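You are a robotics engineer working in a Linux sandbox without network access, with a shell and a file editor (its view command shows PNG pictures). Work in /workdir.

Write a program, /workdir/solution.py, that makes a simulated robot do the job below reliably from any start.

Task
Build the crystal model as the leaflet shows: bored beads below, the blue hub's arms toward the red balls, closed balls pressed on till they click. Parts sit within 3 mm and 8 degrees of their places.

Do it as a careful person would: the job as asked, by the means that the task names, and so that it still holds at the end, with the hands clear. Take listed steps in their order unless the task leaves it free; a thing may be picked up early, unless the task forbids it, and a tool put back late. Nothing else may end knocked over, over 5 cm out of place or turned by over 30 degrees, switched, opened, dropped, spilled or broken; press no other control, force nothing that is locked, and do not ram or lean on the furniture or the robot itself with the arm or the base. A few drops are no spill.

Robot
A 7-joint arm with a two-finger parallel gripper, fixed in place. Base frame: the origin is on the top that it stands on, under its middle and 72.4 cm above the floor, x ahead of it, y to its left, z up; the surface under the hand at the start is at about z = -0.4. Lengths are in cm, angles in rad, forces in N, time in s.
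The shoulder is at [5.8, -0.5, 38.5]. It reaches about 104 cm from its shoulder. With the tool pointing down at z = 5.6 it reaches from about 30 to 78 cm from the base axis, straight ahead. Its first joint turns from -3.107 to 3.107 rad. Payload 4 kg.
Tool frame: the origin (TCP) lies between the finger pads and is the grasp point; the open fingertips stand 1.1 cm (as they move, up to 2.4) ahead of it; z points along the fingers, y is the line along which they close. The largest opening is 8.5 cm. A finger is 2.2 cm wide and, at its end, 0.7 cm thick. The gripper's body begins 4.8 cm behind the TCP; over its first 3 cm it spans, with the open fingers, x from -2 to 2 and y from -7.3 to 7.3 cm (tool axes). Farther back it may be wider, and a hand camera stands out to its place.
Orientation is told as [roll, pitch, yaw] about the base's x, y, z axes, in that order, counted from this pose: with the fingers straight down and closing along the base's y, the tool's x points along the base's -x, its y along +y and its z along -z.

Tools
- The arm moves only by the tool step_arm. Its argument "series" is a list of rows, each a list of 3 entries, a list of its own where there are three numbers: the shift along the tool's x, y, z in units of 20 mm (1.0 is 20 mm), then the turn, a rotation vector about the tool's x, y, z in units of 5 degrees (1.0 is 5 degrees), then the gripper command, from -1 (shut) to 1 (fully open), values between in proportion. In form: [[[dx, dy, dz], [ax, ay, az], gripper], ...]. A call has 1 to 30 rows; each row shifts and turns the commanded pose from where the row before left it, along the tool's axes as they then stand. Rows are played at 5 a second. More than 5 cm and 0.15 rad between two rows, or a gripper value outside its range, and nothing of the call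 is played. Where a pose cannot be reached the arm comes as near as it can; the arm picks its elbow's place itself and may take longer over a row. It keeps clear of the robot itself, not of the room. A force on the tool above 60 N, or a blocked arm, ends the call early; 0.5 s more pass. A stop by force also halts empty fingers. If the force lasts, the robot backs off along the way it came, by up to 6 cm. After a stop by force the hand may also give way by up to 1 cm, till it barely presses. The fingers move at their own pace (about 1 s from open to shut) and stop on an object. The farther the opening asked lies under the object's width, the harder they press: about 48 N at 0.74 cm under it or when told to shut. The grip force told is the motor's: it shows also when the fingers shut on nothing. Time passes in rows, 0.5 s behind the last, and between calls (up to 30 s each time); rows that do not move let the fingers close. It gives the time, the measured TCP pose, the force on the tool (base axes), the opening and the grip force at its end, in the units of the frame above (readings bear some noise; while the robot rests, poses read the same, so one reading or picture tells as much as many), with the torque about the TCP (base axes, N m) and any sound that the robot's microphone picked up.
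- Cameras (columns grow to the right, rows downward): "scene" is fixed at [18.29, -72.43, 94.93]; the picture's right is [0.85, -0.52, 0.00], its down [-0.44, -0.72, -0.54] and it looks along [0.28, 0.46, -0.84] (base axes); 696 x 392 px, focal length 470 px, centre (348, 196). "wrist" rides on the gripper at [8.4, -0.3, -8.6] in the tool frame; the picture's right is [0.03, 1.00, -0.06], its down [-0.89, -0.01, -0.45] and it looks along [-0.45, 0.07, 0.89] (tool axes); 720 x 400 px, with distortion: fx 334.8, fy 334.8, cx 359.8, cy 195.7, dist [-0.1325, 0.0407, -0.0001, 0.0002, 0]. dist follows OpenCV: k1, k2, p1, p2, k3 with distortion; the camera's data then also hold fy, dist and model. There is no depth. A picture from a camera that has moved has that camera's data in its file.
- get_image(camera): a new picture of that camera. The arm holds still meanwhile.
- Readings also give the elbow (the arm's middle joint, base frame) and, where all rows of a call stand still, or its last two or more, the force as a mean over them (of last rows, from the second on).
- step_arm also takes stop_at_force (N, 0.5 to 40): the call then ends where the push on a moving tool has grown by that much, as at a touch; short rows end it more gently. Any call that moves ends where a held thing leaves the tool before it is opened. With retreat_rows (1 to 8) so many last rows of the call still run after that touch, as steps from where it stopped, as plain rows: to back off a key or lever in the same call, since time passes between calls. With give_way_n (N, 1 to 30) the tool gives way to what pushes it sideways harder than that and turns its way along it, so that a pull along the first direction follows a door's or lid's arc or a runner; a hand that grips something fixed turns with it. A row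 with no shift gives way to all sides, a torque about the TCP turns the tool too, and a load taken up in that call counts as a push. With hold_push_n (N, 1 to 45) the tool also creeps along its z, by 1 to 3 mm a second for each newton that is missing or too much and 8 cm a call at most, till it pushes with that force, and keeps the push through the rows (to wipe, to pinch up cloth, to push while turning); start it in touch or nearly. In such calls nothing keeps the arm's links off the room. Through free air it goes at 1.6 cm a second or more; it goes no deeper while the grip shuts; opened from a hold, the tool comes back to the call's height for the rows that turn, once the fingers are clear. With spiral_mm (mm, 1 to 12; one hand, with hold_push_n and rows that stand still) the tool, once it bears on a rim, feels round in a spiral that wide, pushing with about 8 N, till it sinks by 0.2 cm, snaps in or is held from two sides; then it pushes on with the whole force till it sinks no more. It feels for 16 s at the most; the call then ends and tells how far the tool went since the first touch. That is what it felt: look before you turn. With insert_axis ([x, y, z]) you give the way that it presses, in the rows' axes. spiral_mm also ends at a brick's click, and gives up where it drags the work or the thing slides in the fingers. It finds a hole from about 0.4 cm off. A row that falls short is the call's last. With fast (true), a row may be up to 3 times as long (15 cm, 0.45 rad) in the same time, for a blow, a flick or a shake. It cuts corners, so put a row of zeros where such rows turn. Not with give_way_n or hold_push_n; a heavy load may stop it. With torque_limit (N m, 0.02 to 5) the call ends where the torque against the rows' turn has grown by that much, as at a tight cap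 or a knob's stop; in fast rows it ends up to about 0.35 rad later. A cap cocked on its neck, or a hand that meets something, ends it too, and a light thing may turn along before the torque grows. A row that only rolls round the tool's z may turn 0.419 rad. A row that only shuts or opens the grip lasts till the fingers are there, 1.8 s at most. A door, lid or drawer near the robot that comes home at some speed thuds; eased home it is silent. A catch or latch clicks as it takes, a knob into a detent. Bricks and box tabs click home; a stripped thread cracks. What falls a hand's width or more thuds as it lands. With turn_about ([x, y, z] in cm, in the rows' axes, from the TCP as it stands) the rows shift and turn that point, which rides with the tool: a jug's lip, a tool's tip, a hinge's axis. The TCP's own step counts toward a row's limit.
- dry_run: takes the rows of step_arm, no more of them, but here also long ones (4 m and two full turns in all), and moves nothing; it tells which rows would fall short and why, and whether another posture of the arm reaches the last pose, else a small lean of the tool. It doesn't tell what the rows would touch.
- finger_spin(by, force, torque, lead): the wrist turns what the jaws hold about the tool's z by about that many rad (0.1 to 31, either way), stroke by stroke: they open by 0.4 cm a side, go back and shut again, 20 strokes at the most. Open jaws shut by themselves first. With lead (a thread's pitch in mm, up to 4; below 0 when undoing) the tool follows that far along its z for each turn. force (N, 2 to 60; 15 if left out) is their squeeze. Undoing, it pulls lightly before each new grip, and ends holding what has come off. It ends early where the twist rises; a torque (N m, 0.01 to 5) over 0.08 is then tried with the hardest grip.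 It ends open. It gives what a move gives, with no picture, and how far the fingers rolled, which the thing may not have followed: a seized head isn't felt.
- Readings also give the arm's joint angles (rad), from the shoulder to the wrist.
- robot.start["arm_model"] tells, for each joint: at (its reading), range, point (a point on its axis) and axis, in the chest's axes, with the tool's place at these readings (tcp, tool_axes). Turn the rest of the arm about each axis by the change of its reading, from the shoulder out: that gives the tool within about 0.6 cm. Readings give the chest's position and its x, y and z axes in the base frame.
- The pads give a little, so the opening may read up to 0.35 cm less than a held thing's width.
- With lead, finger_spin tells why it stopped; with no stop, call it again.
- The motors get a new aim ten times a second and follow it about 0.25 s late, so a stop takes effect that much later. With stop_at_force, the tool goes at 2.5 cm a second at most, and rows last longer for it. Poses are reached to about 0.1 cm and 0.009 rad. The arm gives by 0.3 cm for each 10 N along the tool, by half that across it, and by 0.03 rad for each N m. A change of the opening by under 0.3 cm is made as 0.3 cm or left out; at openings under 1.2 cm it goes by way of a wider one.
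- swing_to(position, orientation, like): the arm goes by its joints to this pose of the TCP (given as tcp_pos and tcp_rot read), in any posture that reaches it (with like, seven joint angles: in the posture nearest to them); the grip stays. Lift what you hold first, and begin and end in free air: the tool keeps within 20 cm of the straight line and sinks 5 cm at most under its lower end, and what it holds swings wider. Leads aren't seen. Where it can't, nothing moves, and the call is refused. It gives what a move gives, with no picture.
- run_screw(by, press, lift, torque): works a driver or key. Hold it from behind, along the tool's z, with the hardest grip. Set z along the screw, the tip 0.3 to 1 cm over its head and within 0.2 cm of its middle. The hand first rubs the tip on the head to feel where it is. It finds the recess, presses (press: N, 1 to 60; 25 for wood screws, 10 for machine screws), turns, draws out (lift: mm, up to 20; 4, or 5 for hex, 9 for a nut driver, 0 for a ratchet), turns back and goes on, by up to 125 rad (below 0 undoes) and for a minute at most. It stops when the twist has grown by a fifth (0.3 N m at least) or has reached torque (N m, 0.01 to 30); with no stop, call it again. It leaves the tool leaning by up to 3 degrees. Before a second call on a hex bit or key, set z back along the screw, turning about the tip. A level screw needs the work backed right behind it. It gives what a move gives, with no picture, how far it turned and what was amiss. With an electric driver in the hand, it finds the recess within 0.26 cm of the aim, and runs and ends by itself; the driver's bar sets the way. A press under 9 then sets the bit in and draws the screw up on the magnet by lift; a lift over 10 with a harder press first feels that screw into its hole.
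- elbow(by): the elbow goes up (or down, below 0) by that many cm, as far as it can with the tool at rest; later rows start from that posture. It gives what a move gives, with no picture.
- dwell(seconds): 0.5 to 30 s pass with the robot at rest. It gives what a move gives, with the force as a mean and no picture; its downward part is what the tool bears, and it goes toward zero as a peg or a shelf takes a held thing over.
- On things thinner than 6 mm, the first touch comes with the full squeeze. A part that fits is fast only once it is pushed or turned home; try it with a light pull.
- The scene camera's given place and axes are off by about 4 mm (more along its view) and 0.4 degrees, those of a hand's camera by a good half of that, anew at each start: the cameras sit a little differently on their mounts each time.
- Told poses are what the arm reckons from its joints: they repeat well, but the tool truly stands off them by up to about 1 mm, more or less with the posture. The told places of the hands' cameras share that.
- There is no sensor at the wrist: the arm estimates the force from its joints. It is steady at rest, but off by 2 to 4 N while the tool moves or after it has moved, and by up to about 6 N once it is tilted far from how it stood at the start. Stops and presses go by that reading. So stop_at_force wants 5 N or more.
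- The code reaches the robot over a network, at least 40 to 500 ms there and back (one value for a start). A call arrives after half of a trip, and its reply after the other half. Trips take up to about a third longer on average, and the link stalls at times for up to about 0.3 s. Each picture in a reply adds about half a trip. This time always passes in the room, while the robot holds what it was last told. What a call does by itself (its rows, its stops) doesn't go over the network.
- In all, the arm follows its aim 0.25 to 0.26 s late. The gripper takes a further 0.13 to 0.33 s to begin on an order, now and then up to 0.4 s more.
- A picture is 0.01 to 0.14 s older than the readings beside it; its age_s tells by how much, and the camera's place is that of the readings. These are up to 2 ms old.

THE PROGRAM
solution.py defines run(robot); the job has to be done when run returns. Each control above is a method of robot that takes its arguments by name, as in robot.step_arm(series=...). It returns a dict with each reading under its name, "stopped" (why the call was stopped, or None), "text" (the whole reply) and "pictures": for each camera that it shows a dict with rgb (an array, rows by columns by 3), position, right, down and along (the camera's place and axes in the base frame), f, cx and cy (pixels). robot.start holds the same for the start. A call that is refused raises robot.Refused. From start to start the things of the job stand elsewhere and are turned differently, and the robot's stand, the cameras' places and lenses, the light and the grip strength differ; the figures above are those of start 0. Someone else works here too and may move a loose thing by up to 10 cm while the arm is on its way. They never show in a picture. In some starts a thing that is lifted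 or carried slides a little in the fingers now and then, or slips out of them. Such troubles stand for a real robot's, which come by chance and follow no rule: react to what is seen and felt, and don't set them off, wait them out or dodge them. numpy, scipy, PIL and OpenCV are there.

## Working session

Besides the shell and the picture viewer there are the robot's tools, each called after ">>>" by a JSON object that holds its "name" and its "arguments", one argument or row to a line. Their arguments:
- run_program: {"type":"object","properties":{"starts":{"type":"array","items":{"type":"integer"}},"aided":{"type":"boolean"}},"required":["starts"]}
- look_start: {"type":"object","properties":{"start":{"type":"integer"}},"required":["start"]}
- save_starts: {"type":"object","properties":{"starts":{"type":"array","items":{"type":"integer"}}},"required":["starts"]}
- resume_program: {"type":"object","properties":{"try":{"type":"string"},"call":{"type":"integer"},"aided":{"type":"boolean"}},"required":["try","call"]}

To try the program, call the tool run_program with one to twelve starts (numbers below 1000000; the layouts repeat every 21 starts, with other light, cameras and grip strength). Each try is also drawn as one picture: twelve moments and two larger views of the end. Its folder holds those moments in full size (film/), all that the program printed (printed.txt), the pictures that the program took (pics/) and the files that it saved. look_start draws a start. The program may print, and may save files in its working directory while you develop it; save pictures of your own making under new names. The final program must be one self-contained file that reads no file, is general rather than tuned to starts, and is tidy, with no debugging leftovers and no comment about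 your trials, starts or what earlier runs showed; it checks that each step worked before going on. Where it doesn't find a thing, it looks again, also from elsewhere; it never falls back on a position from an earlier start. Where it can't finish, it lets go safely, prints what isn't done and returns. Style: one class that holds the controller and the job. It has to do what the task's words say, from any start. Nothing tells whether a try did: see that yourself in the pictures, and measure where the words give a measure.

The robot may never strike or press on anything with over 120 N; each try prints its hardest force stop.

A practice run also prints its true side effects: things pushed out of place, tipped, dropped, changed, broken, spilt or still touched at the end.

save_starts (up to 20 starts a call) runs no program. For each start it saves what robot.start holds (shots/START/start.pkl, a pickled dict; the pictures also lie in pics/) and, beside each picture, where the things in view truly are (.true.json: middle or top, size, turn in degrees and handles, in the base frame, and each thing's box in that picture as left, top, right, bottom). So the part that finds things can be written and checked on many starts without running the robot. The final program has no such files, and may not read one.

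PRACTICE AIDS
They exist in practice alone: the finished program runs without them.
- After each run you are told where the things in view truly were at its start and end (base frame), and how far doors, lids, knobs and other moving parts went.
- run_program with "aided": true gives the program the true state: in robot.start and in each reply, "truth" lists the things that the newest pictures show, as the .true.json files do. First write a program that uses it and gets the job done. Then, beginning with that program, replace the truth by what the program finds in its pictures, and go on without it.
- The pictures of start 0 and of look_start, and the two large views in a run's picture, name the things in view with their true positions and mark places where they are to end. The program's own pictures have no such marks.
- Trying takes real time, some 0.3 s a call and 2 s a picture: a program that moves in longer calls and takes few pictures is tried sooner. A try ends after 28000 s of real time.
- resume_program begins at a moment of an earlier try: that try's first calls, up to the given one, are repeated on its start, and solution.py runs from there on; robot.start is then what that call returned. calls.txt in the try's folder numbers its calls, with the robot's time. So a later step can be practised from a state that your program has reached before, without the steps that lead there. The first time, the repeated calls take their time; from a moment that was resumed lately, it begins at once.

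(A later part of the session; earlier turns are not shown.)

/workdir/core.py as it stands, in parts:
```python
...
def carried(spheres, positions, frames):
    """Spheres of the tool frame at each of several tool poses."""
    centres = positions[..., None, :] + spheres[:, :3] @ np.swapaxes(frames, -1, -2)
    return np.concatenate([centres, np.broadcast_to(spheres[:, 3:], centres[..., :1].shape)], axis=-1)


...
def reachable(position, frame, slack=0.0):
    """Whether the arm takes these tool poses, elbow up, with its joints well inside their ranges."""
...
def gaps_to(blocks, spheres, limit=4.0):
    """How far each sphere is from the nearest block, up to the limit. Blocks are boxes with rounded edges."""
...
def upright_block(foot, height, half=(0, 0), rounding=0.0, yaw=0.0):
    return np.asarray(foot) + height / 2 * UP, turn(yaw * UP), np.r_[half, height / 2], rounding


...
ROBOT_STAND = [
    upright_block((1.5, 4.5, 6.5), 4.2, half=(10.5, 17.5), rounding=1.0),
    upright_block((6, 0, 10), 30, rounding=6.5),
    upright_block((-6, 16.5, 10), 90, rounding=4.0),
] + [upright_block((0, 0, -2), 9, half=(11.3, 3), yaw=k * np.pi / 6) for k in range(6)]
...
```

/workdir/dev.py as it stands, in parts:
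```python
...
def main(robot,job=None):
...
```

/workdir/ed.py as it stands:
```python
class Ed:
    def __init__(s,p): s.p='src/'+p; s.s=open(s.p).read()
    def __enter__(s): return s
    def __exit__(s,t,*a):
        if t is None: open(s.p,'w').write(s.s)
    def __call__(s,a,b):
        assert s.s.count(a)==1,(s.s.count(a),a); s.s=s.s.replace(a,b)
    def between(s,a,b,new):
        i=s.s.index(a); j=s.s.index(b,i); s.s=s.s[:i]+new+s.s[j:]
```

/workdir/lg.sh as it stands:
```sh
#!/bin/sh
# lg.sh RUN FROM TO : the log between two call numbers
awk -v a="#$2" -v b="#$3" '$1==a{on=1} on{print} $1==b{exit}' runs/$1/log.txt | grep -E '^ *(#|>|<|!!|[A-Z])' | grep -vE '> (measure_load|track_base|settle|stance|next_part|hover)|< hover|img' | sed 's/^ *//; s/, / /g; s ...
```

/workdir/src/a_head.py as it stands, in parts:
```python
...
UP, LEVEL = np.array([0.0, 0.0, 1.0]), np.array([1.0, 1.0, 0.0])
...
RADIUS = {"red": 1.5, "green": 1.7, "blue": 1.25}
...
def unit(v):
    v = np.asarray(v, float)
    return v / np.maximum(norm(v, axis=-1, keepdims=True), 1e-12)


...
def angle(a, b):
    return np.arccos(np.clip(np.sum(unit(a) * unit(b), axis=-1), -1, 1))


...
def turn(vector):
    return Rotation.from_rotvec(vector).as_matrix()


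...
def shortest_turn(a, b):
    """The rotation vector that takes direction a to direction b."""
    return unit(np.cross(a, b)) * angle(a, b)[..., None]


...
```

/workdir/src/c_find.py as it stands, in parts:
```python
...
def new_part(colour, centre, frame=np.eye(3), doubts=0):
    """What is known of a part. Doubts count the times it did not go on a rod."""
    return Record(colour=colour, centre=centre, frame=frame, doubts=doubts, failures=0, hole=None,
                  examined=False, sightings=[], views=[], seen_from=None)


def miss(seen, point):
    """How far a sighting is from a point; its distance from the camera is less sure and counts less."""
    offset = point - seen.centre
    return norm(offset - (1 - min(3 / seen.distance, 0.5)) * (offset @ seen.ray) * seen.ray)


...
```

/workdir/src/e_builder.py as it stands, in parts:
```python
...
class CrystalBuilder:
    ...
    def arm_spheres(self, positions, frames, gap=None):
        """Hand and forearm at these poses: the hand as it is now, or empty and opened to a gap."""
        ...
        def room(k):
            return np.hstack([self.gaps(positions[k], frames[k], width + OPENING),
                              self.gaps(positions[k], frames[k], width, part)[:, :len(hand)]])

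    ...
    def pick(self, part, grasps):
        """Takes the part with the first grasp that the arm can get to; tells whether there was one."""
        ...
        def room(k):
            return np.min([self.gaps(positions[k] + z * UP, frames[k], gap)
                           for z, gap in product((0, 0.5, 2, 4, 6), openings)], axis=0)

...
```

```bash
cd /workdir && python3 - <<'E'
from ed import Ed
with Ed('e_builder.py') as r:
    r.between('''        amounts = [0.0] if''','''            grasps = (grasp for''','''        tilts = [0.0] + [tilt for tilt in STEADY_TILTS if tilt < norm(needed) - 0.3 and part.colour != "blue"]
        for tilt in dict.fromkeys(tilts + [norm(needed)]):
            then = turn(needed - tilt * unit(needed))
''')
    r('''            if kind == "bead" and angle(part.hole, UP) < 0.25:
                return np.eye(3)
            part.doubts = 0
''','''            if kind == "bead":
                bore = part.hole * np.copysign(1, part.hole[2])
                return turn(shortest_turn(UP, bore) * (angle(bore, UP) > 0.25))
            part.doubts = 0
''')
    r('''        self.held = new_part(part.colour, (part.centre - position) @ frame * [1, 0, 1], frame.T @ part.frame,
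                             part.doubts)
''','''        self.held = moved_part(part, (part.centre - position) @ frame * [1, 0, 1], frame.T @ part.frame)
''')
    r('''new_part(held.colour, position + frame @ held.centre, frame @ held.frame, held.doubts))''','''moved_part(held, position + frame @ held.centre, frame @ held.frame))''')
    r('''self.parts.append(new_part(seen.colour, seen.centre))''','''self.parts.append(new_part(seen.colour, seen.centre, rolled=self.spots is not None))''')
    r('''            if self.pick(part, grasps):
                self.put_down''','''            if self.pick(part, grasps):
                self.held.rolled |= bool(norm(needed) > 0)
                self.put_down''')
    r('''            if kind != "hub" and part.hole is None and not part.examined and (kind == "bead" or part.doubts):
''','''            unsure = kind == "bead" or kind == "ball" and (part.doubts or part.rolled)
            if unsure and part.hole is None and not part.examined:
''')
    r('''        spots = self.spots[gaps_to(self.blocks(), np.insert(self.spots + 5 * UP, 3, 1.0, axis=1)) > 3.95]
''','''        def room(spots, height):
            return gaps_to(self.blocks(), np.insert(spots + height * UP, 3, 0.0, axis=1), limit=height) / height

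        spots = self.spots[room(self.spots, 5.0) > 0.99]
''')
    r('''        costs[~reachable(positions, frames, slack=-0.1) | (costs > 1)] = np.inf
''','''        costs[~reachable(positions, frames, slack=-0.1) | (costs > 1)] = np.inf
        costs -= room(spots, 16.0)
''')
    r('''        for colour, rod, height in self.built:
            blocks += ball_blocks''','''        # Where a ball has rolled up against something, that thing can't reach any farther.
        balls = np.array([(*part.centre, RADIUS[part.colour]) for part in self.parts if len(part.sightings) > 1])
        blocks = [(*block[:3], block[3] + gaps_to([block], balls, limit=0.0).min(initial=0)) for block in blocks]
        blocks.append(upright_block((self.table - 50) * UP, 50, half=(200, 200)))
        for colour, rod, height in self.built:
            blocks += ball_blocks''')
    r('''        blocks = ROBOT_STAND + [upright_block((self.table - 50) * UP, 50, half=(200, 200))]
        arm = self.arm_spheres(*self.aim)
''','''        blocks, arm = list(ROBOT_STAND), self.arm_spheres(*self.aim)
''')
    r('''            at_rest = gaps_to(others, carried(load, positions[k], frames[k])).min()
''','''            at_rest = gaps_to(others, carried(load, positions[k], frames[k])).min()
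''')
with Ed('c_find.py') as r:
    r.between('def new_part(','def miss(','''def new_part(colour, centre, rolled):
    """What is known of a part. Failures count the tries to take it, doubts those to put it on a rod."""
    return Record(colour=colour, centre=centre, frame=np.eye(3), rolled=rolled, failures=0, doubts=0, hole=None,
                  examined=False, sightings=[], views=[], seen_from=None)


def moved_part(part, centre, frame):
    """The same part at another pose, not yet seen there."""
    moved = new_part(part.colour, centre, part.rolled)
    moved.frame, moved.failures, moved.doubts = frame, part.failures, part.doubts
    return moved


''')
with Ed('a_head.py') as r:
    r('''FLAT = 0.12
''','''FLAT = 0.12
STEADY_TILTS = [0.2, 1.77, 1.36]  # Set down at other tilts, a ball is apt to roll.
''')
E
sh build.sh; python3 -c "import core"; cat > solution.py <<'E'
import sys; sys.path.insert(0,'/workdir')
import dev
def run(robot): dev.main(robot)
E
```

```text
(no output)
```

>>> {"name": "run_program", "arguments": {
  "starts": [1,2,4,14],
  "aided": true
}}

```text
start 1: the program ran to its end; ended at 36 s after 23 calls; force stops 0; side effects: none; picture: runs/014_start1/film.png
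truly, at the start (base frame, cm): crystal model base middle [37.0, -28.3, 6.4], turned -6.0 degrees; green bead middle [11.6, -32.4, 0.7], turned 131.0 degrees; green bead middle [20.3, -22.1, 1.9], turned -47.0 degrees; green bead middle [27.5, -40.3, 0.7], turned 73.0 degrees; green bead middle [38.5, -40.6, 0.7], turned -156.0 degrees; red bead middle [5.7, -39.5, 0.5], turned 177.0 degrees; blue hub middle [55.3, -43.5, 2.8], turned -98.0 degrees; green ball middle [0.0, -26.6, 2.0], turned 145.0 degrees; green ball middle [6.7, -16.6, 2.0], turned 118.0 degrees; green ball middle [47.1, -33.4, 0.8], turned -86.0 degrees; green ball middle [71.5, -42.2, 0.8], turned -180.0 degrees; red ball middle [15.2, -16.7, 1.8], turned -119.0 degrees; red ball middle [0.8, -37.2, 0.6], turned -165.0 degrees; red ball middle [79.6, -33.6, 0.6], turned 82.0 degrees; red ball middle [58.9, -37.2, 1.8], turned -142.0 degrees; red ball middle [54.4, -19.9, 0.6], turned 63.0 degrees
truly, at the end (base frame, cm): crystal model base middle [37.0, -28.3, 6.4], turned -6.0 degrees; green bead middle [11.6, -32.4, 0.7], turned 131.0 degrees; green bead middle [20.3, -22.1, 1.9], turned -47.0 degrees; green bead middle [27.5, -40.3, 0.7], turned 73.0 degrees; green bead middle [38.5, -40.6, 0.7], turned -156.0 degrees; red bead middle [5.7, -39.5, 0.5], turned 177.0 degrees; blue hub middle [55.3, -43.5, 2.8], turned -98.0 degrees; green ball middle [0.0, -26.6, 2.0], turned 145.0 degrees; green ball middle [6.7, -16.6, 2.0], turned 118.0 degrees; green ball middle [47.1, -33.4, 0.8], turned -86.0 degrees; green ball middle [71.5, -42.2, 0.8], turned -180.0 degrees; red ball middle [15.2, -16.7, 1.8], turned -119.0 degrees; red ball middle [0.8, -37.2, 0.6], turned -165.0 degrees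; red ball middle [79.6, -33.6, 0.6], turned 82.0 degrees; red ball middle [58.9, -37.2, 1.8], turned -142.0 degrees; red ball middle [54.4, -19.9, 0.6], turned 63.0 degrees
34, in gaps_to
    return gaps.reshape(spheres.shape[:-1])
           ~~~~~~~~~~~~^^^^^^^^^^^^^^^^^^^^
ValueError: cannot reshape array of size 0 into shape ()

start 2: the program ran to its end; ended at 32 s after 25 calls; force stops 0; side effects: none; picture: runs/014_start2/film.png
truly, at the start (base frame, cm): crystal model base middle [31.6, -31.1, 6.6], turned -21.0 degrees; green bead middle [-8.8, -23.4, 1.0], turned 77.0 degrees; green bead middle [15.8, -17.4, 1.0], turned -45.0 degrees; green bead middle [26.4, -43.8, 1.0], turned -124.0 degrees; green bead middle [68.8, -51.8, 1.0], turned -130.0 degrees; blue hub middle [48.6, -49.9, 3.0], turned 87.0 degrees; green ball middle [12.1, -41.7, 1.0], turned -148.0 degrees; green ball middle [-8.2, -35.3, 1.0], turned -48.0 degrees; green ball middle [70.3, -31.1, 1.0], turned -79.0 degrees; green ball middle [59.0, -50.3, 1.0], turned -30.0 degrees; red ball middle [-1.0, -38.6, 0.8], turned 166.0 degrees; red ball middle [42.9, -30.4, 0.8], turned -117.0 degrees; red ball middle [62.0, -38.7, 2.0], turned 73.0 degrees; red ball middle [58.4, -34.7, 2.0], turned 68.0 degrees; peg board middle [58.0, -38.6, 1.1], turned -17.0 degrees; peg board middle [8.3, -25.3, 0.5], turned -19.0 degrees
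truly, at the end (base frame, cm): crystal model base middle [31.6, -31.1, 6.6], turned -21.0 degrees; green bead middle [-8.8, -23.4, 1.0], turned 77.0 degrees; green bead middle [15.8, -17.4, 1.0], turned -45.0 degrees; green bead middle [26.4, -43.8, 1.0], turned -124.0 degrees; green bead middle [68.8, -51.8, 1.0], turned -130.0 degrees; red bead middle [1.0, -26.1, 2.0], turned -70.0 degrees; blue hub middle [48.6, -49.9, 3.0], turned 87.0 degrees; green ball middle [12.1, -41.7, 1.0], turned -148.0 degrees; green ball middle [-8.2, -35.3, 1.0], turned -48.0 degrees; green ball middle [70.3, -31.1, 1.0], turned -79.0 degrees; green ball middle [59.0, -50.3, 1.0], turned -30.0 degrees; red ball middle [14.5, -33.3, 2.0], turned 76.0 degrees; red ball middle [-1.0, -38.6, 0.8], turned 166.0 degrees; red ball middle [42.9, -30.4, 0.8], turned -117.0 degrees; red ball middle [62.0, -38.7, 2.0], turned 73.0 degrees; red ball middle [58.4, -34.7, 2.0], turned 68.0 degrees
34, in gaps_to
    return gaps.reshape(spheres.shape[:-1])
           ~~~~~~~~~~~~^^^^^^^^^^^^^^^^^^^^
ValueError: cannot reshape array of size 0 into shape ()

start 4: the program ran to its end; ended at 35 s after 24 calls; force stops 0; side effects: none; picture: runs/014_start4/film.png
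truly, at the start (base frame, cm): crystal model base middle [59.3, -18.1, 6.4], turned 26.0 degrees; green bead middle [35.6, -29.5, 0.8], turned 23.0 degrees; green bead middle [34.3, -5.6, 0.8], turned 31.0 degrees; green bead middle [26.1, -28.8, 0.8], turned -120.0 degrees; green bead middle [58.3, -0.5, 0.8], turned 22.0 degrees; red bead middle [44.6, -27.6, 0.6], turned 26.0 degrees; blue hub middle [76.5, -14.7, 4.0], turned -158.0 degrees; green ball middle [18.9, -30.8, 0.8], turned 34.0 degrees; green ball middle [15.7, -25.3, 0.8], turned 105.0 degrees; green ball middle [94.1, -16.3, 0.8], turned -143.0 degrees; green ball middle [67.8, 0.1, 0.8], turned 58.0 degrees; red ball middle [40.1, -4.4, 0.6], turned 167.0 degrees; red ball middle [38.1, -22.1, 1.8], turned -25.0 degrees; red ball middle [74.2, -8.1, 1.8], turned -1.0 degrees; red ball middle [98.4, -7.0, 0.6], turned -62.0 degrees; red ball middle [47.8, -1.3, 0.6], turned 149.0 degrees
truly, at the end (base frame, cm): crystal model base middle [59.3, -18.1, 6.4], turned 26.0 degrees; green bead middle [35.6, -29.5, 0.8], turned 23.0 degrees; green bead middle [34.3, -5.6, 0.8], turned 31.0 degrees; green bead middle [26.1, -28.8, 0.8], turned -120.0 degrees; green bead middle [58.3, -0.5, 0.8], turned 22.0 degrees; red bead middle [44.6, -27.6, 0.6], turned 26.0 degrees; blue hub middle [76.5, -14.7, 4.0], turned -158.0 degrees; green ball middle [18.9, -30.8, 0.8], turned 34.0 degrees; green ball middle [15.7, -25.3, 0.8], turned 105.0 degrees; green ball middle [94.1, -16.3, 0.8], turned -143.0 degrees; green ball middle [67.8, 0.1, 0.8], turned 58.0 degrees; red ball middle [40.1, -4.4, 0.6], turned 167.0 degrees; red ball middle [38.1, -22.1, 1.8], turned -25.0 degrees; red ball middle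 [74.2, -8.1, 1.8], turned -1.0 degrees; red ball middle [98.4, -7.0, 0.6], turned -62.0 degrees; red ball middle [47.8, -1.3, 0.6], turned 149.0 degrees
34, in gaps_to
    return gaps.reshape(spheres.shape[:-1])
           ~~~~~~~~~~~~^^^^^^^^^^^^^^^^^^^^
ValueError: cannot reshape array of size 0 into shape ()

start 14: the program ran to its end; ended at 34 s after 23 calls; force stops 0; side effects: none; picture: runs/014_start14/film.png
truly, at the start (base frame, cm): crystal model base middle [53.0, 6.9, 7.0], turned 41.0 degrees; green bead middle [53.4, -8.8, 1.4], turned 45.0 degrees; green bead middle [32.5, -10.5, 2.6], turned 87.0 degrees; green bead middle [44.2, -13.5, 1.4], turned 169.0 degrees; green bead middle [80.0, 28.6, 2.6], turned -109.0 degrees; red bead middle [41.8, 16.1, 1.2], turned -76.0 degrees; blue hub middle [60.1, 27.5, 2.1], turned -9.0 degrees; green ball middle [37.3, 4.6, 2.7], turned 137.0 degrees; green ball middle [39.0, -17.9, 1.5], turned 125.0 degrees; green ball middle [71.4, 30.1, 2.7], turned -6.0 degrees; green ball middle [81.9, 39.3, 1.5], turned -111.0 degrees; red ball middle [30.3, 6.9, 1.3], turned -141.0 degrees; red ball middle [32.3, -15.1, 2.5], turned 6.0 degrees; red ball middle [91.6, 22.3, 1.3], turned -144.0 degrees; red ball middle [62.9, 16.9, 2.5], turned 155.0 degrees; red ball middle [74.9, 12.4, 1.3], turned -109.0 degrees
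truly, at the end (base frame, cm): crystal model base middle [53.0, 6.9, 7.0], turned 41.0 degrees; green bead middle [53.4, -8.8, 1.4], turned 45.0 degrees; green bead middle [32.5, -10.5, 2.6], turned 87.0 degrees; green bead middle [44.2, -13.5, 1.4], turned 169.0 degrees; green bead middle [80.0, 28.6, 2.6], turned -109.0 degrees; red bead middle [41.8, 16.1, 1.2], turned -76.0 degrees; blue hub middle [60.1, 27.5, 2.1], turned -9.0 degrees; green ball middle [37.3, 4.6, 2.7], turned 137.0 degrees; green ball middle [39.0, -17.9, 1.5], turned 125.0 degrees; green ball middle [71.4, 30.1, 2.7], turned -6.0 degrees; green ball middle [81.9, 39.3, 1.5], turned -111.0 degrees; red ball middle [30.3, 6.9, 1.3], turned -141.0 degrees; red ball middle [32.3, -15.1, 2.5], turned 6.0 degrees; red ball middle [91.6, 22.3, 1.3], turned -144.0 degrees; red ball middle [62.9, 16.9, 2.5], turned 155.0 degrees; red ball middle [74.9, 12.4, 1.3], turned -109.0 degrees
34, in gaps_to
    return gaps.reshape(spheres.shape[:-1])
           ~~~~~~~~~~~~^^^^^^^^^^^^^^^^^^^^
ValueError: cannot reshape array of size 0 into shape ()
```

```bash
cd /workdir && wc -l src/*.py && cat src/a_head.py src/d_arm.py
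```

```text
  126 src/a_head.py
  230 src/b_vision.py
  321 src/c_find.py
  198 src/d_arm.py
  724 src/e_builder.py
 1599 total
"""Builds the perovskite cell: threads the beads and the hub, then clicks the closed balls on.

Lengths are in cm and angles in rad. Heights of things count from the table top.
"""
from contextlib import suppress
from itertools import combinations, islice, product
from types import SimpleNamespace as Record

import cv2
import numpy as np
from numpy.linalg import norm
from scipy.optimize import least_squares
from scipy.spatial.transform import Rotation

UP, LEVEL = np.array([0.0, 0.0, 1.0]), np.array([1.0, 1.0, 0.0])

# The kit.
RADIUS = {"red": 1.5, "green": 1.7, "blue": 1.25}
FLAT = 0.12
STEADY_TILTS = [0.2, 1.77, 1.36]  # Set down at other tilts, a ball is apt to roll.
HUB_HALF, HUB_ARM, ARM_RADIUS = 3.58, 3.32, 0.35
SLEEVE_RADIUS, SLEEVE_FLAT = 0.6, np.pi / 8
PLATE_HALF, PLATE_TOP, ROD_RADIUS = 8.5, 1.8, 0.3
CENTRE = (0, 0)
CORNERS = [(5, 5), (-5, 5), (-5, -5), (5, -5)]
SIDES = [(5, 0), (0, 5), (-5, 0), (0, -5)]
LOW, MIDDLE, HIGH = 4.4, 9.4, 14.4
TIP = {rod: MIDDLE if rod in SIDES else HIGH for rod in [CENTRE] + CORNERS + SIDES}
BOARD_HALF, BOARD_TOP = (12.5, 7.5), 1.2
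PEGS = list(product((-9, -3, 3, 9), (-3.6, 3.6)))
LEAFLET_WIDTH, LEAFLET_LENGTH, LEAFLET_SLOPE = 42.0, 30.0, 1.08

# The leaflet's steps: colour, kind, rod, final height of the part's middle.
PLACES = [(colour, kind, rod, height) for colour, kind, rods, height in [
    ("red", "bead", [CENTRE], LOW),
    ("green", "bead", CORNERS, LOW),
    ("blue", "hub", [CENTRE], MIDDLE),
    ("red", "ball", SIDES, MIDDLE),
    ("red", "ball", [CENTRE], HIGH),
    ("green", "ball", CORNERS, HIGH),
] for rod in rods]

# The robot.
TOOL_DOWN = np.diag([-1.0, 1.0, -1.0])
SHOULDER = np.array([6.0, 0.0, 38.5])
UPPER_ARM, FOREARM, HAND_LENGTH, FULL_GAP = 42.1, 31.4, 31.0, 8.5
SHUT_TIPS = np.array([0.0, 0.0, 2.4])
ROW_SHIFT, ROW_TURN = 4.0, 0.135

# How far ahead of the TCP a part is held, and how high above the hub's middle.
GRIP_DEPTH, SLEEVE_GRIP = 1.15, 2.75
# How far the fingers stand off a part's width to take it, to hold it and to let it go on a rod.
OPENING, SQUEEZE, RELEASE = 1.4, 1.2, 0.8


# ---------------------------------------------------------------- geometry

def unit(v):
    v = np.asarray(v, float)
    return v / np.maximum(norm(v, axis=-1, keepdims=True), 1e-12)


def wrap(a, period=2 * np.pi):
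    return (a + period / 2) % period - period / 2


def angle(a, b):
    return np.arccos(np.clip(np.sum(unit(a) * unit(b), axis=-1), -1, 1))


def heading(a):
    """The level unit vector at this angle from the base's x."""
    return np.stack([np.cos(a), np.sin(a), np.zeros(np.shape(a))], axis=-1)


def bearing(v):
    return np.arctan2(v[..., 1], v[..., 0])


def turn(vector):
    return Rotation.from_rotvec(vector).as_matrix()


def turn_vector(matrix):
    return Rotation.from_matrix(matrix).as_rotvec()


def shortest_turn(a, b):
    """The rotation vector that takes direction a to direction b."""
    return unit(np.cross(a, b)) * angle(a, b)[..., None]


def across(axis):
    """Two unit vectors square to the axis and to each other."""
    first = unit(np.cross(axis, [0.3137, 0.9492, 0.0251]))
    return first, np.cross(axis, first)


def circle(axis, count):
    """Unit vectors evenly round an axis, or round each of several."""
    first, second = across(axis)
    a = np.arange(count)[:, None] * 2 * np.pi / count
    return np.cos(a) * first[..., None, :] + np.sin(a) * second[..., None, :]


def globe(count):
    """Unit vectors spread evenly over all directions."""
    k = np.arange(count) + 0.5
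    z = 1 - 2 * k / count
    return heading(k * np.pi * (3 - 5 ** 0.5)) * np.sqrt(1 - z * z)[:, None] + z[:, None] * UP


def climb(score, start, steps, halvings=5):
    """Pattern search for the highest score; score takes a stack of parameter rows."""
    best, steps = np.array(start, float), np.array(steps, float)
    moves = np.array([m for m in product((0, -1, 1), repeat=len(best)) if np.abs(m).sum() <= 2])
    for _ in range(60):
        scores = score(best + moves * steps)
        k = int(np.argmax(scores))
        best = best + moves[k] * steps
        if k == 0:
            steps, halvings = steps / 2, halvings - 1
            if halvings < 0:
                break
    return best, float(scores[k])


# ---------------------------------------------------------------- the arm and the hand

def finger_joint(gap):
    """Where a finger hangs on its inner link (y, z in the tool frame); its tip is 4.5 ahead."""
    y = gap / 2 + 0.75
    return y, np.sqrt(5.72 ** 2 - (y - 1.27) ** 2) - 7.8


def hand_spheres(gap, camera):
    """The hand as rows of x, y, z and radius in the tool frame; the fingers come first."""
    def bar(start, end, count, radius, xs):
        return [(x, *spot, radius) for spot in np.linspace(start, end, count) for x in xs]

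    y, z = finger_joint(gap)
    crank = np.arcsin(3.73 / 5.72) - np.arcsin((y - 1.27) / 5.72) - 0.1
    knuckle = (3.06 + 3.25 * np.cos(crank), -8.4 + 3.25 * np.sin(crank))
    finger = np.array(
        bar((y - 0.4, z + 4.17), (y - 0.4, z + 1.0), 8, 0.38, (-0.76, -0.25, 0.25, 0.76))
        + bar((y + 0.15, z + 3.5), (y + 0.15, z + 0.6), 6, 0.43, (-0.4, 0.4))
        + bar((y + 0.8, z - 0.2), (y + 0.8, z - 0.2), 1, 0.65, (-0.7, 0.7))
        + bar((y + 1.75, z - 0.55), knuckle, 8, 0.65, (-0.75, 0.0, 0.75))
        + bar((y, z), (1.27, -7.8), 8, 0.65, (-1.35, -0.45, 0.45, 1.35))
        + bar((3.3, -8.3), (5.0, -8.0), 2, 1.3, (0.0,)))
    body = (bar((-1.5, -5.95), (1.5, -5.95), 5, 0.95, (-0.8, 0.0, 0.8))
            + bar((-2.2, -8.3), (2.2, -8.3), 3, 2.1, (0.0,))
            + [(*(2.6 * heading(a))[:2], -11.3, 1.3) for a in np.arange(12) * np.pi / 6]
            + bar((0, -13.8), (0, -25.0), 6, 4.0, (0.0,))
            + bar((0, -28.0), (0, -HAND_LENGTH), 2, 5.5, (0.0,))
            + [(-4.3, b, c, 1.35) for b, c in product((-0.9, 0.9), (-9.3, -11.1))]
            + bar((-3.2, -15.2), (3.2, -15.2), 4, 1.7, (4.6, 6.3))
            + [(5.2, camera[1], -11.4, 1.3), (camera[0], camera[1], camera[2] - 1.4, 2.2)])
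    return np.vstack([finger, finger * [1, -1, 1, 1], body])


def hide(view, spheres):
    """Marks what these spheres cover as out of sight."""
    offsets = spheres[:, :3] - view.position
    ahead = unit(offsets) @ view.axes[2] > 0.45
    rims = spheres[ahead, None, :3] + circle(unit(offsets[ahead]), 10) * spheres[ahead, None, 3:]
    for outline in project(view, rims):
        cv2.fillPoly(view.free, [np.round(outline).astype(np.int32)], 0)


def part_spheres(colour, centre, frame):
    """A part as rows of x, y, z and radius."""
    rows = [(0, 0, 0, RADIUS[colour])]
    if colour == "blue":
        rows += [(*(r * heading(k * np.pi / 2)), ARM_RADIUS) for k in range(4) for r in (1.5, 2, 2.5, 3)]
        rows += [(0, 0, way * z, SLEEVE_RADIUS) for way in (-1, 1) for z in (1.6, 2.3, 3)]
    rows = np.array(rows, float)
    return np.c_[centre + rows[:, :3] @ frame.T, rows[:, 3]]


def carried(spheres, positions, frames):
    """Spheres of the tool frame at each of several tool poses."""
    centres = positions[..., None, :] + spheres[:, :3] @ np.swapaxes(frames, -1, -2)
    return np.concatenate([centres, np.broadcast_to(spheres[:, 3:], centres[..., :1].shape)], axis=-1)


def wrist_and_elbow(position, frame):
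    """The wrist and the raised elbow, counted from the shoulder."""
    wrist = position - HAND_LENGTH * frame[..., 2] - SHOULDER
    span = norm(wrist, axis=-1)
    rise = np.arcsin(wrist[..., 2] / span) + np.arccos(np.clip(
        (UPPER_ARM ** 2 + span ** 2 - FOREARM ** 2) / (2 * UPPER_ARM * span), -1, 1))
    return wrist, UPPER_ARM * (np.cos(rise)[..., None] * unit(wrist * LEVEL) + np.sin(rise)[..., None] * UP)


def spin_of(position, frame):
    """The tool's turn about its z, counted from 'camera away from the robot'."""
    x = (turn(shortest_turn(frame[..., 2], -UP)) @ frame)[..., 0]
    return wrap(bearing(x) - bearing(wrist_and_elbow(position, frame)[0]))


def reachable(position, frame, slack=0.0):
    """Whether the arm takes these tool poses, elbow up, with its joints well inside their ranges."""
    wrist, elbow = wrist_and_elbow(position, frame)
    side, hinge = unit(np.cross(UP, wrist)), unit(np.cross(wrist - elbow, frame[..., 2]))
    bend, roll = angle(wrist - elbow, frame[..., 2]), angle(side, hinge)
    spin = np.abs(spin_of(position, frame))
    last = angle(np.where((roll < np.pi / 2)[..., None], -hinge, hinge), frame[..., 1])
    plain_wrist = (bend > 0.3) & (roll < 1.2 + slack) & (last < 2.75 + slack)
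    straight_wrist = (np.abs(np.sum(side * frame[..., 2], axis=-1)) < 0.2 + slack) & (spin < 1.7 + slack)
    return ((norm(wrist[..., :2], axis=-1) > 26 - 5 * slack) & (norm(wrist, axis=-1) < 72 + 5 * slack)
            & (bend < 1.85 + slack) & (spin < 2.75 + slack) & (plain_wrist | straight_wrist))


def straight_path(start, end, stride):
    """Positions and frames from just after one tool pose to another, along a line."""
    twist = turn_vector(end[1] @ start[1].T)
    count = int(max(norm(end[0] - start[0]) / stride, norm(twist) / ROW_TURN)) + 1
    shares = np.arange(1, count + 1)[:, None] / count
    return start[0] + shares * (end[0] - start[0]), turn(shares * twist) @ start[1]


def sweeping_path(start, end, stride):
    """Like straight_path, but round the robot and without winding up the last joint."""
    def coordinates(position, frame):
        wrist = wrist_and_elbow(position, frame)[0]
        lean = turn(-bearing(wrist) * UP) @ shortest_turn(-UP, frame[:, 2])
        return np.r_[bearing(wrist), norm(wrist[:2]), position[2], spin_of(position, frame), lean]

    def poses(shares):
        c = first + shares[:, None] * (last - first)
        frames = turn(c[:, :1] * UP) @ turn(c[:, 4:]) @ turn((c[:, 3:4] + np.pi) * UP) @ TOOL_DOWN
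        arc = np.clip(abs(last[0] - first[0]), 0.01, 2.5)
        chord = np.sin(arc) / (np.sin(arc - shares * arc) / first[1] + np.sin(shares * arc) / last[1])
        radii = np.maximum(chord, min(first[1], last[1], 32))
        positions = SHOULDER + radii[:, None] * heading(c[:, 0]) + HAND_LENGTH * frames[..., 2]
        return positions * LEVEL + c[:, 2:3] * UP, frames

    first, last, fine = coordinates(*start), coordinates(*end), np.linspace(0, 1, 60)
    positions, frames = poses(fine)
    twists = norm(turn_vector(frames[1:] @ np.swapaxes(frames[:-1], 1, 2)), axis=1)
    steps = np.maximum(norm(np.diff(positions, axis=0), axis=1), twists * ROW_SHIFT / ROW_TURN) / stride
    effort = np.r_[0, np.cumsum(steps + 1e-9)]
    return poses(np.interp(np.linspace(0, effort[-1], int(effort[-1]) + 2)[1:], effort, fine))


def approach(position, frame):
    """The way out from a grasp on the table: the pose itself, a little higher, and well back."""
    return [(position, frame), (position + UP, frame), (position + UP - 5 * frame[..., 2], frame)]


def tool_frames(yaws, pitches, twists):
    """Tool frames for all these angles (in degrees) about the vertical, the closing line and the tool's z."""
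    angles = np.array(list(product(yaws, pitches, twists)), float)
    angles = angles[(angles[:, 1] != 0) | (angles[:, 2] == 0)]
    return Rotation.from_euler("ZYZ", angles, degrees=True).as_matrix() @ TOOL_DOWN


VIEW_FRAMES = tool_frames(range(0, 360, 20), range(0, 61, 12), range(0, 360, 20))
# A grasp may sit higher on the part, or farther back along the fingers.
GRIP_SHIFTS = [(0.0, 0.0), (0.2, 0.0), (0.45, 0.0), (0.7, 0.0), (0.15, 0.3), (0.15, 0.6)]
STEEP_GRASPS = tool_frames(np.arange(0, 360, 7.5), (-8, 0, 8), [0])
LEVEL_GRASPS = tool_frames(np.arange(0, 360, 7.5), range(-16, 17, 8), [0])
ALL_GRASPS = tool_frames(np.arange(0, 360, 7.5), range(-64, 65, 8), range(-30, 31, 15))


def box_distance(points, middle, frame, half):
    outside = np.abs((points - middle) @ frame) - half
    return norm(np.maximum(outside, 0), axis=-1) + np.minimum(outside.max(axis=-1), 0)


def gaps_to(blocks, spheres, limit=4.0):
    """How far each sphere is from the nearest block, up to the limit. Blocks are boxes with rounded edges."""
    x, y, z, radii = rows = np.ascontiguousarray(spheres.reshape(-1, 4).T)
    gaps = np.full(len(x), limit)
    for middle, frame, half, rounding in blocks:
        extent = np.abs(frame) @ half + rounding + limit
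        near = np.flatnonzero((z - radii < middle[2] + extent[2]) & (np.abs(x - middle[0]) - radii < extent[0])
                              & (np.abs(y - middle[1]) - radii < extent[1]))
        if len(near):
            distance = box_distance(rows[:3, near].T, middle, frame, half) - rounding - radii[near]
            gaps[near] = np.minimum(gaps[near], distance)
    return gaps.reshape(spheres.shape[:-1])


def upright_block(foot, height, half=(0, 0), rounding=0.0, yaw=0.0):
    return np.asarray(foot) + height / 2 * UP, turn(yaw * UP), np.r_[half, height / 2], rounding


def ball_blocks(spheres):
    return [(row[:3], np.eye(3), np.zeros(3), row[3]) for row in spheres]


ROBOT_STAND = [
    upright_block((1.5, 4.5, 6.5), 4.2, half=(10.5, 17.5), rounding=1.0),
    upright_block((6, 0, 10), 30, rounding=6.5),
    upright_block((-6, 16.5, 10), 90, rounding=4.0),
] + [upright_block((0, 0, -2), 9, half=(11.3, 3), yaw=k * np.pi / 6) for k in range(6)]


def strip_of(spots):
    """The middle of the strip that the spots lie in, and its direction away from the robot."""
    middle = np.mean(spots, axis=0)
    along = np.linalg.svd((spots - middle) * LEVEL, full_matrices=False)[2][0]
    return middle, along * np.sign(along @ middle)


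def walls_round(spots):
    """Directions and distances where walls may stand: past the strip's ends and on the robot's other side."""
    middle, along = strip_of(spots)
    back = np.cross(UP, along) * -np.sign(np.cross(UP, along) @ middle)
    return [(along, max(spots @ along) + 18), (-along, max(18 - min(spots @ along), 12)), (back, 22)]


def roomiest(costs, gaps_of, least):
    """Yields the candidates that have the least gap, cheapest first; crowding counts as cost."""
    order = np.argsort(costs)[:np.isfinite(costs).sum()]
    for first in range(0, len(order), 160):
        batch = order[first:first + 160]
        gaps = gaps_of(batch)
        crowding = 0.02 * np.exp(-2 * np.maximum(gaps, 0)).sum(axis=1) - np.minimum(gaps.min(axis=1), 1)
        for k in np.argsort(costs[batch] + crowding):
            if gaps[k].min() > least:
                yield batch[k]
```

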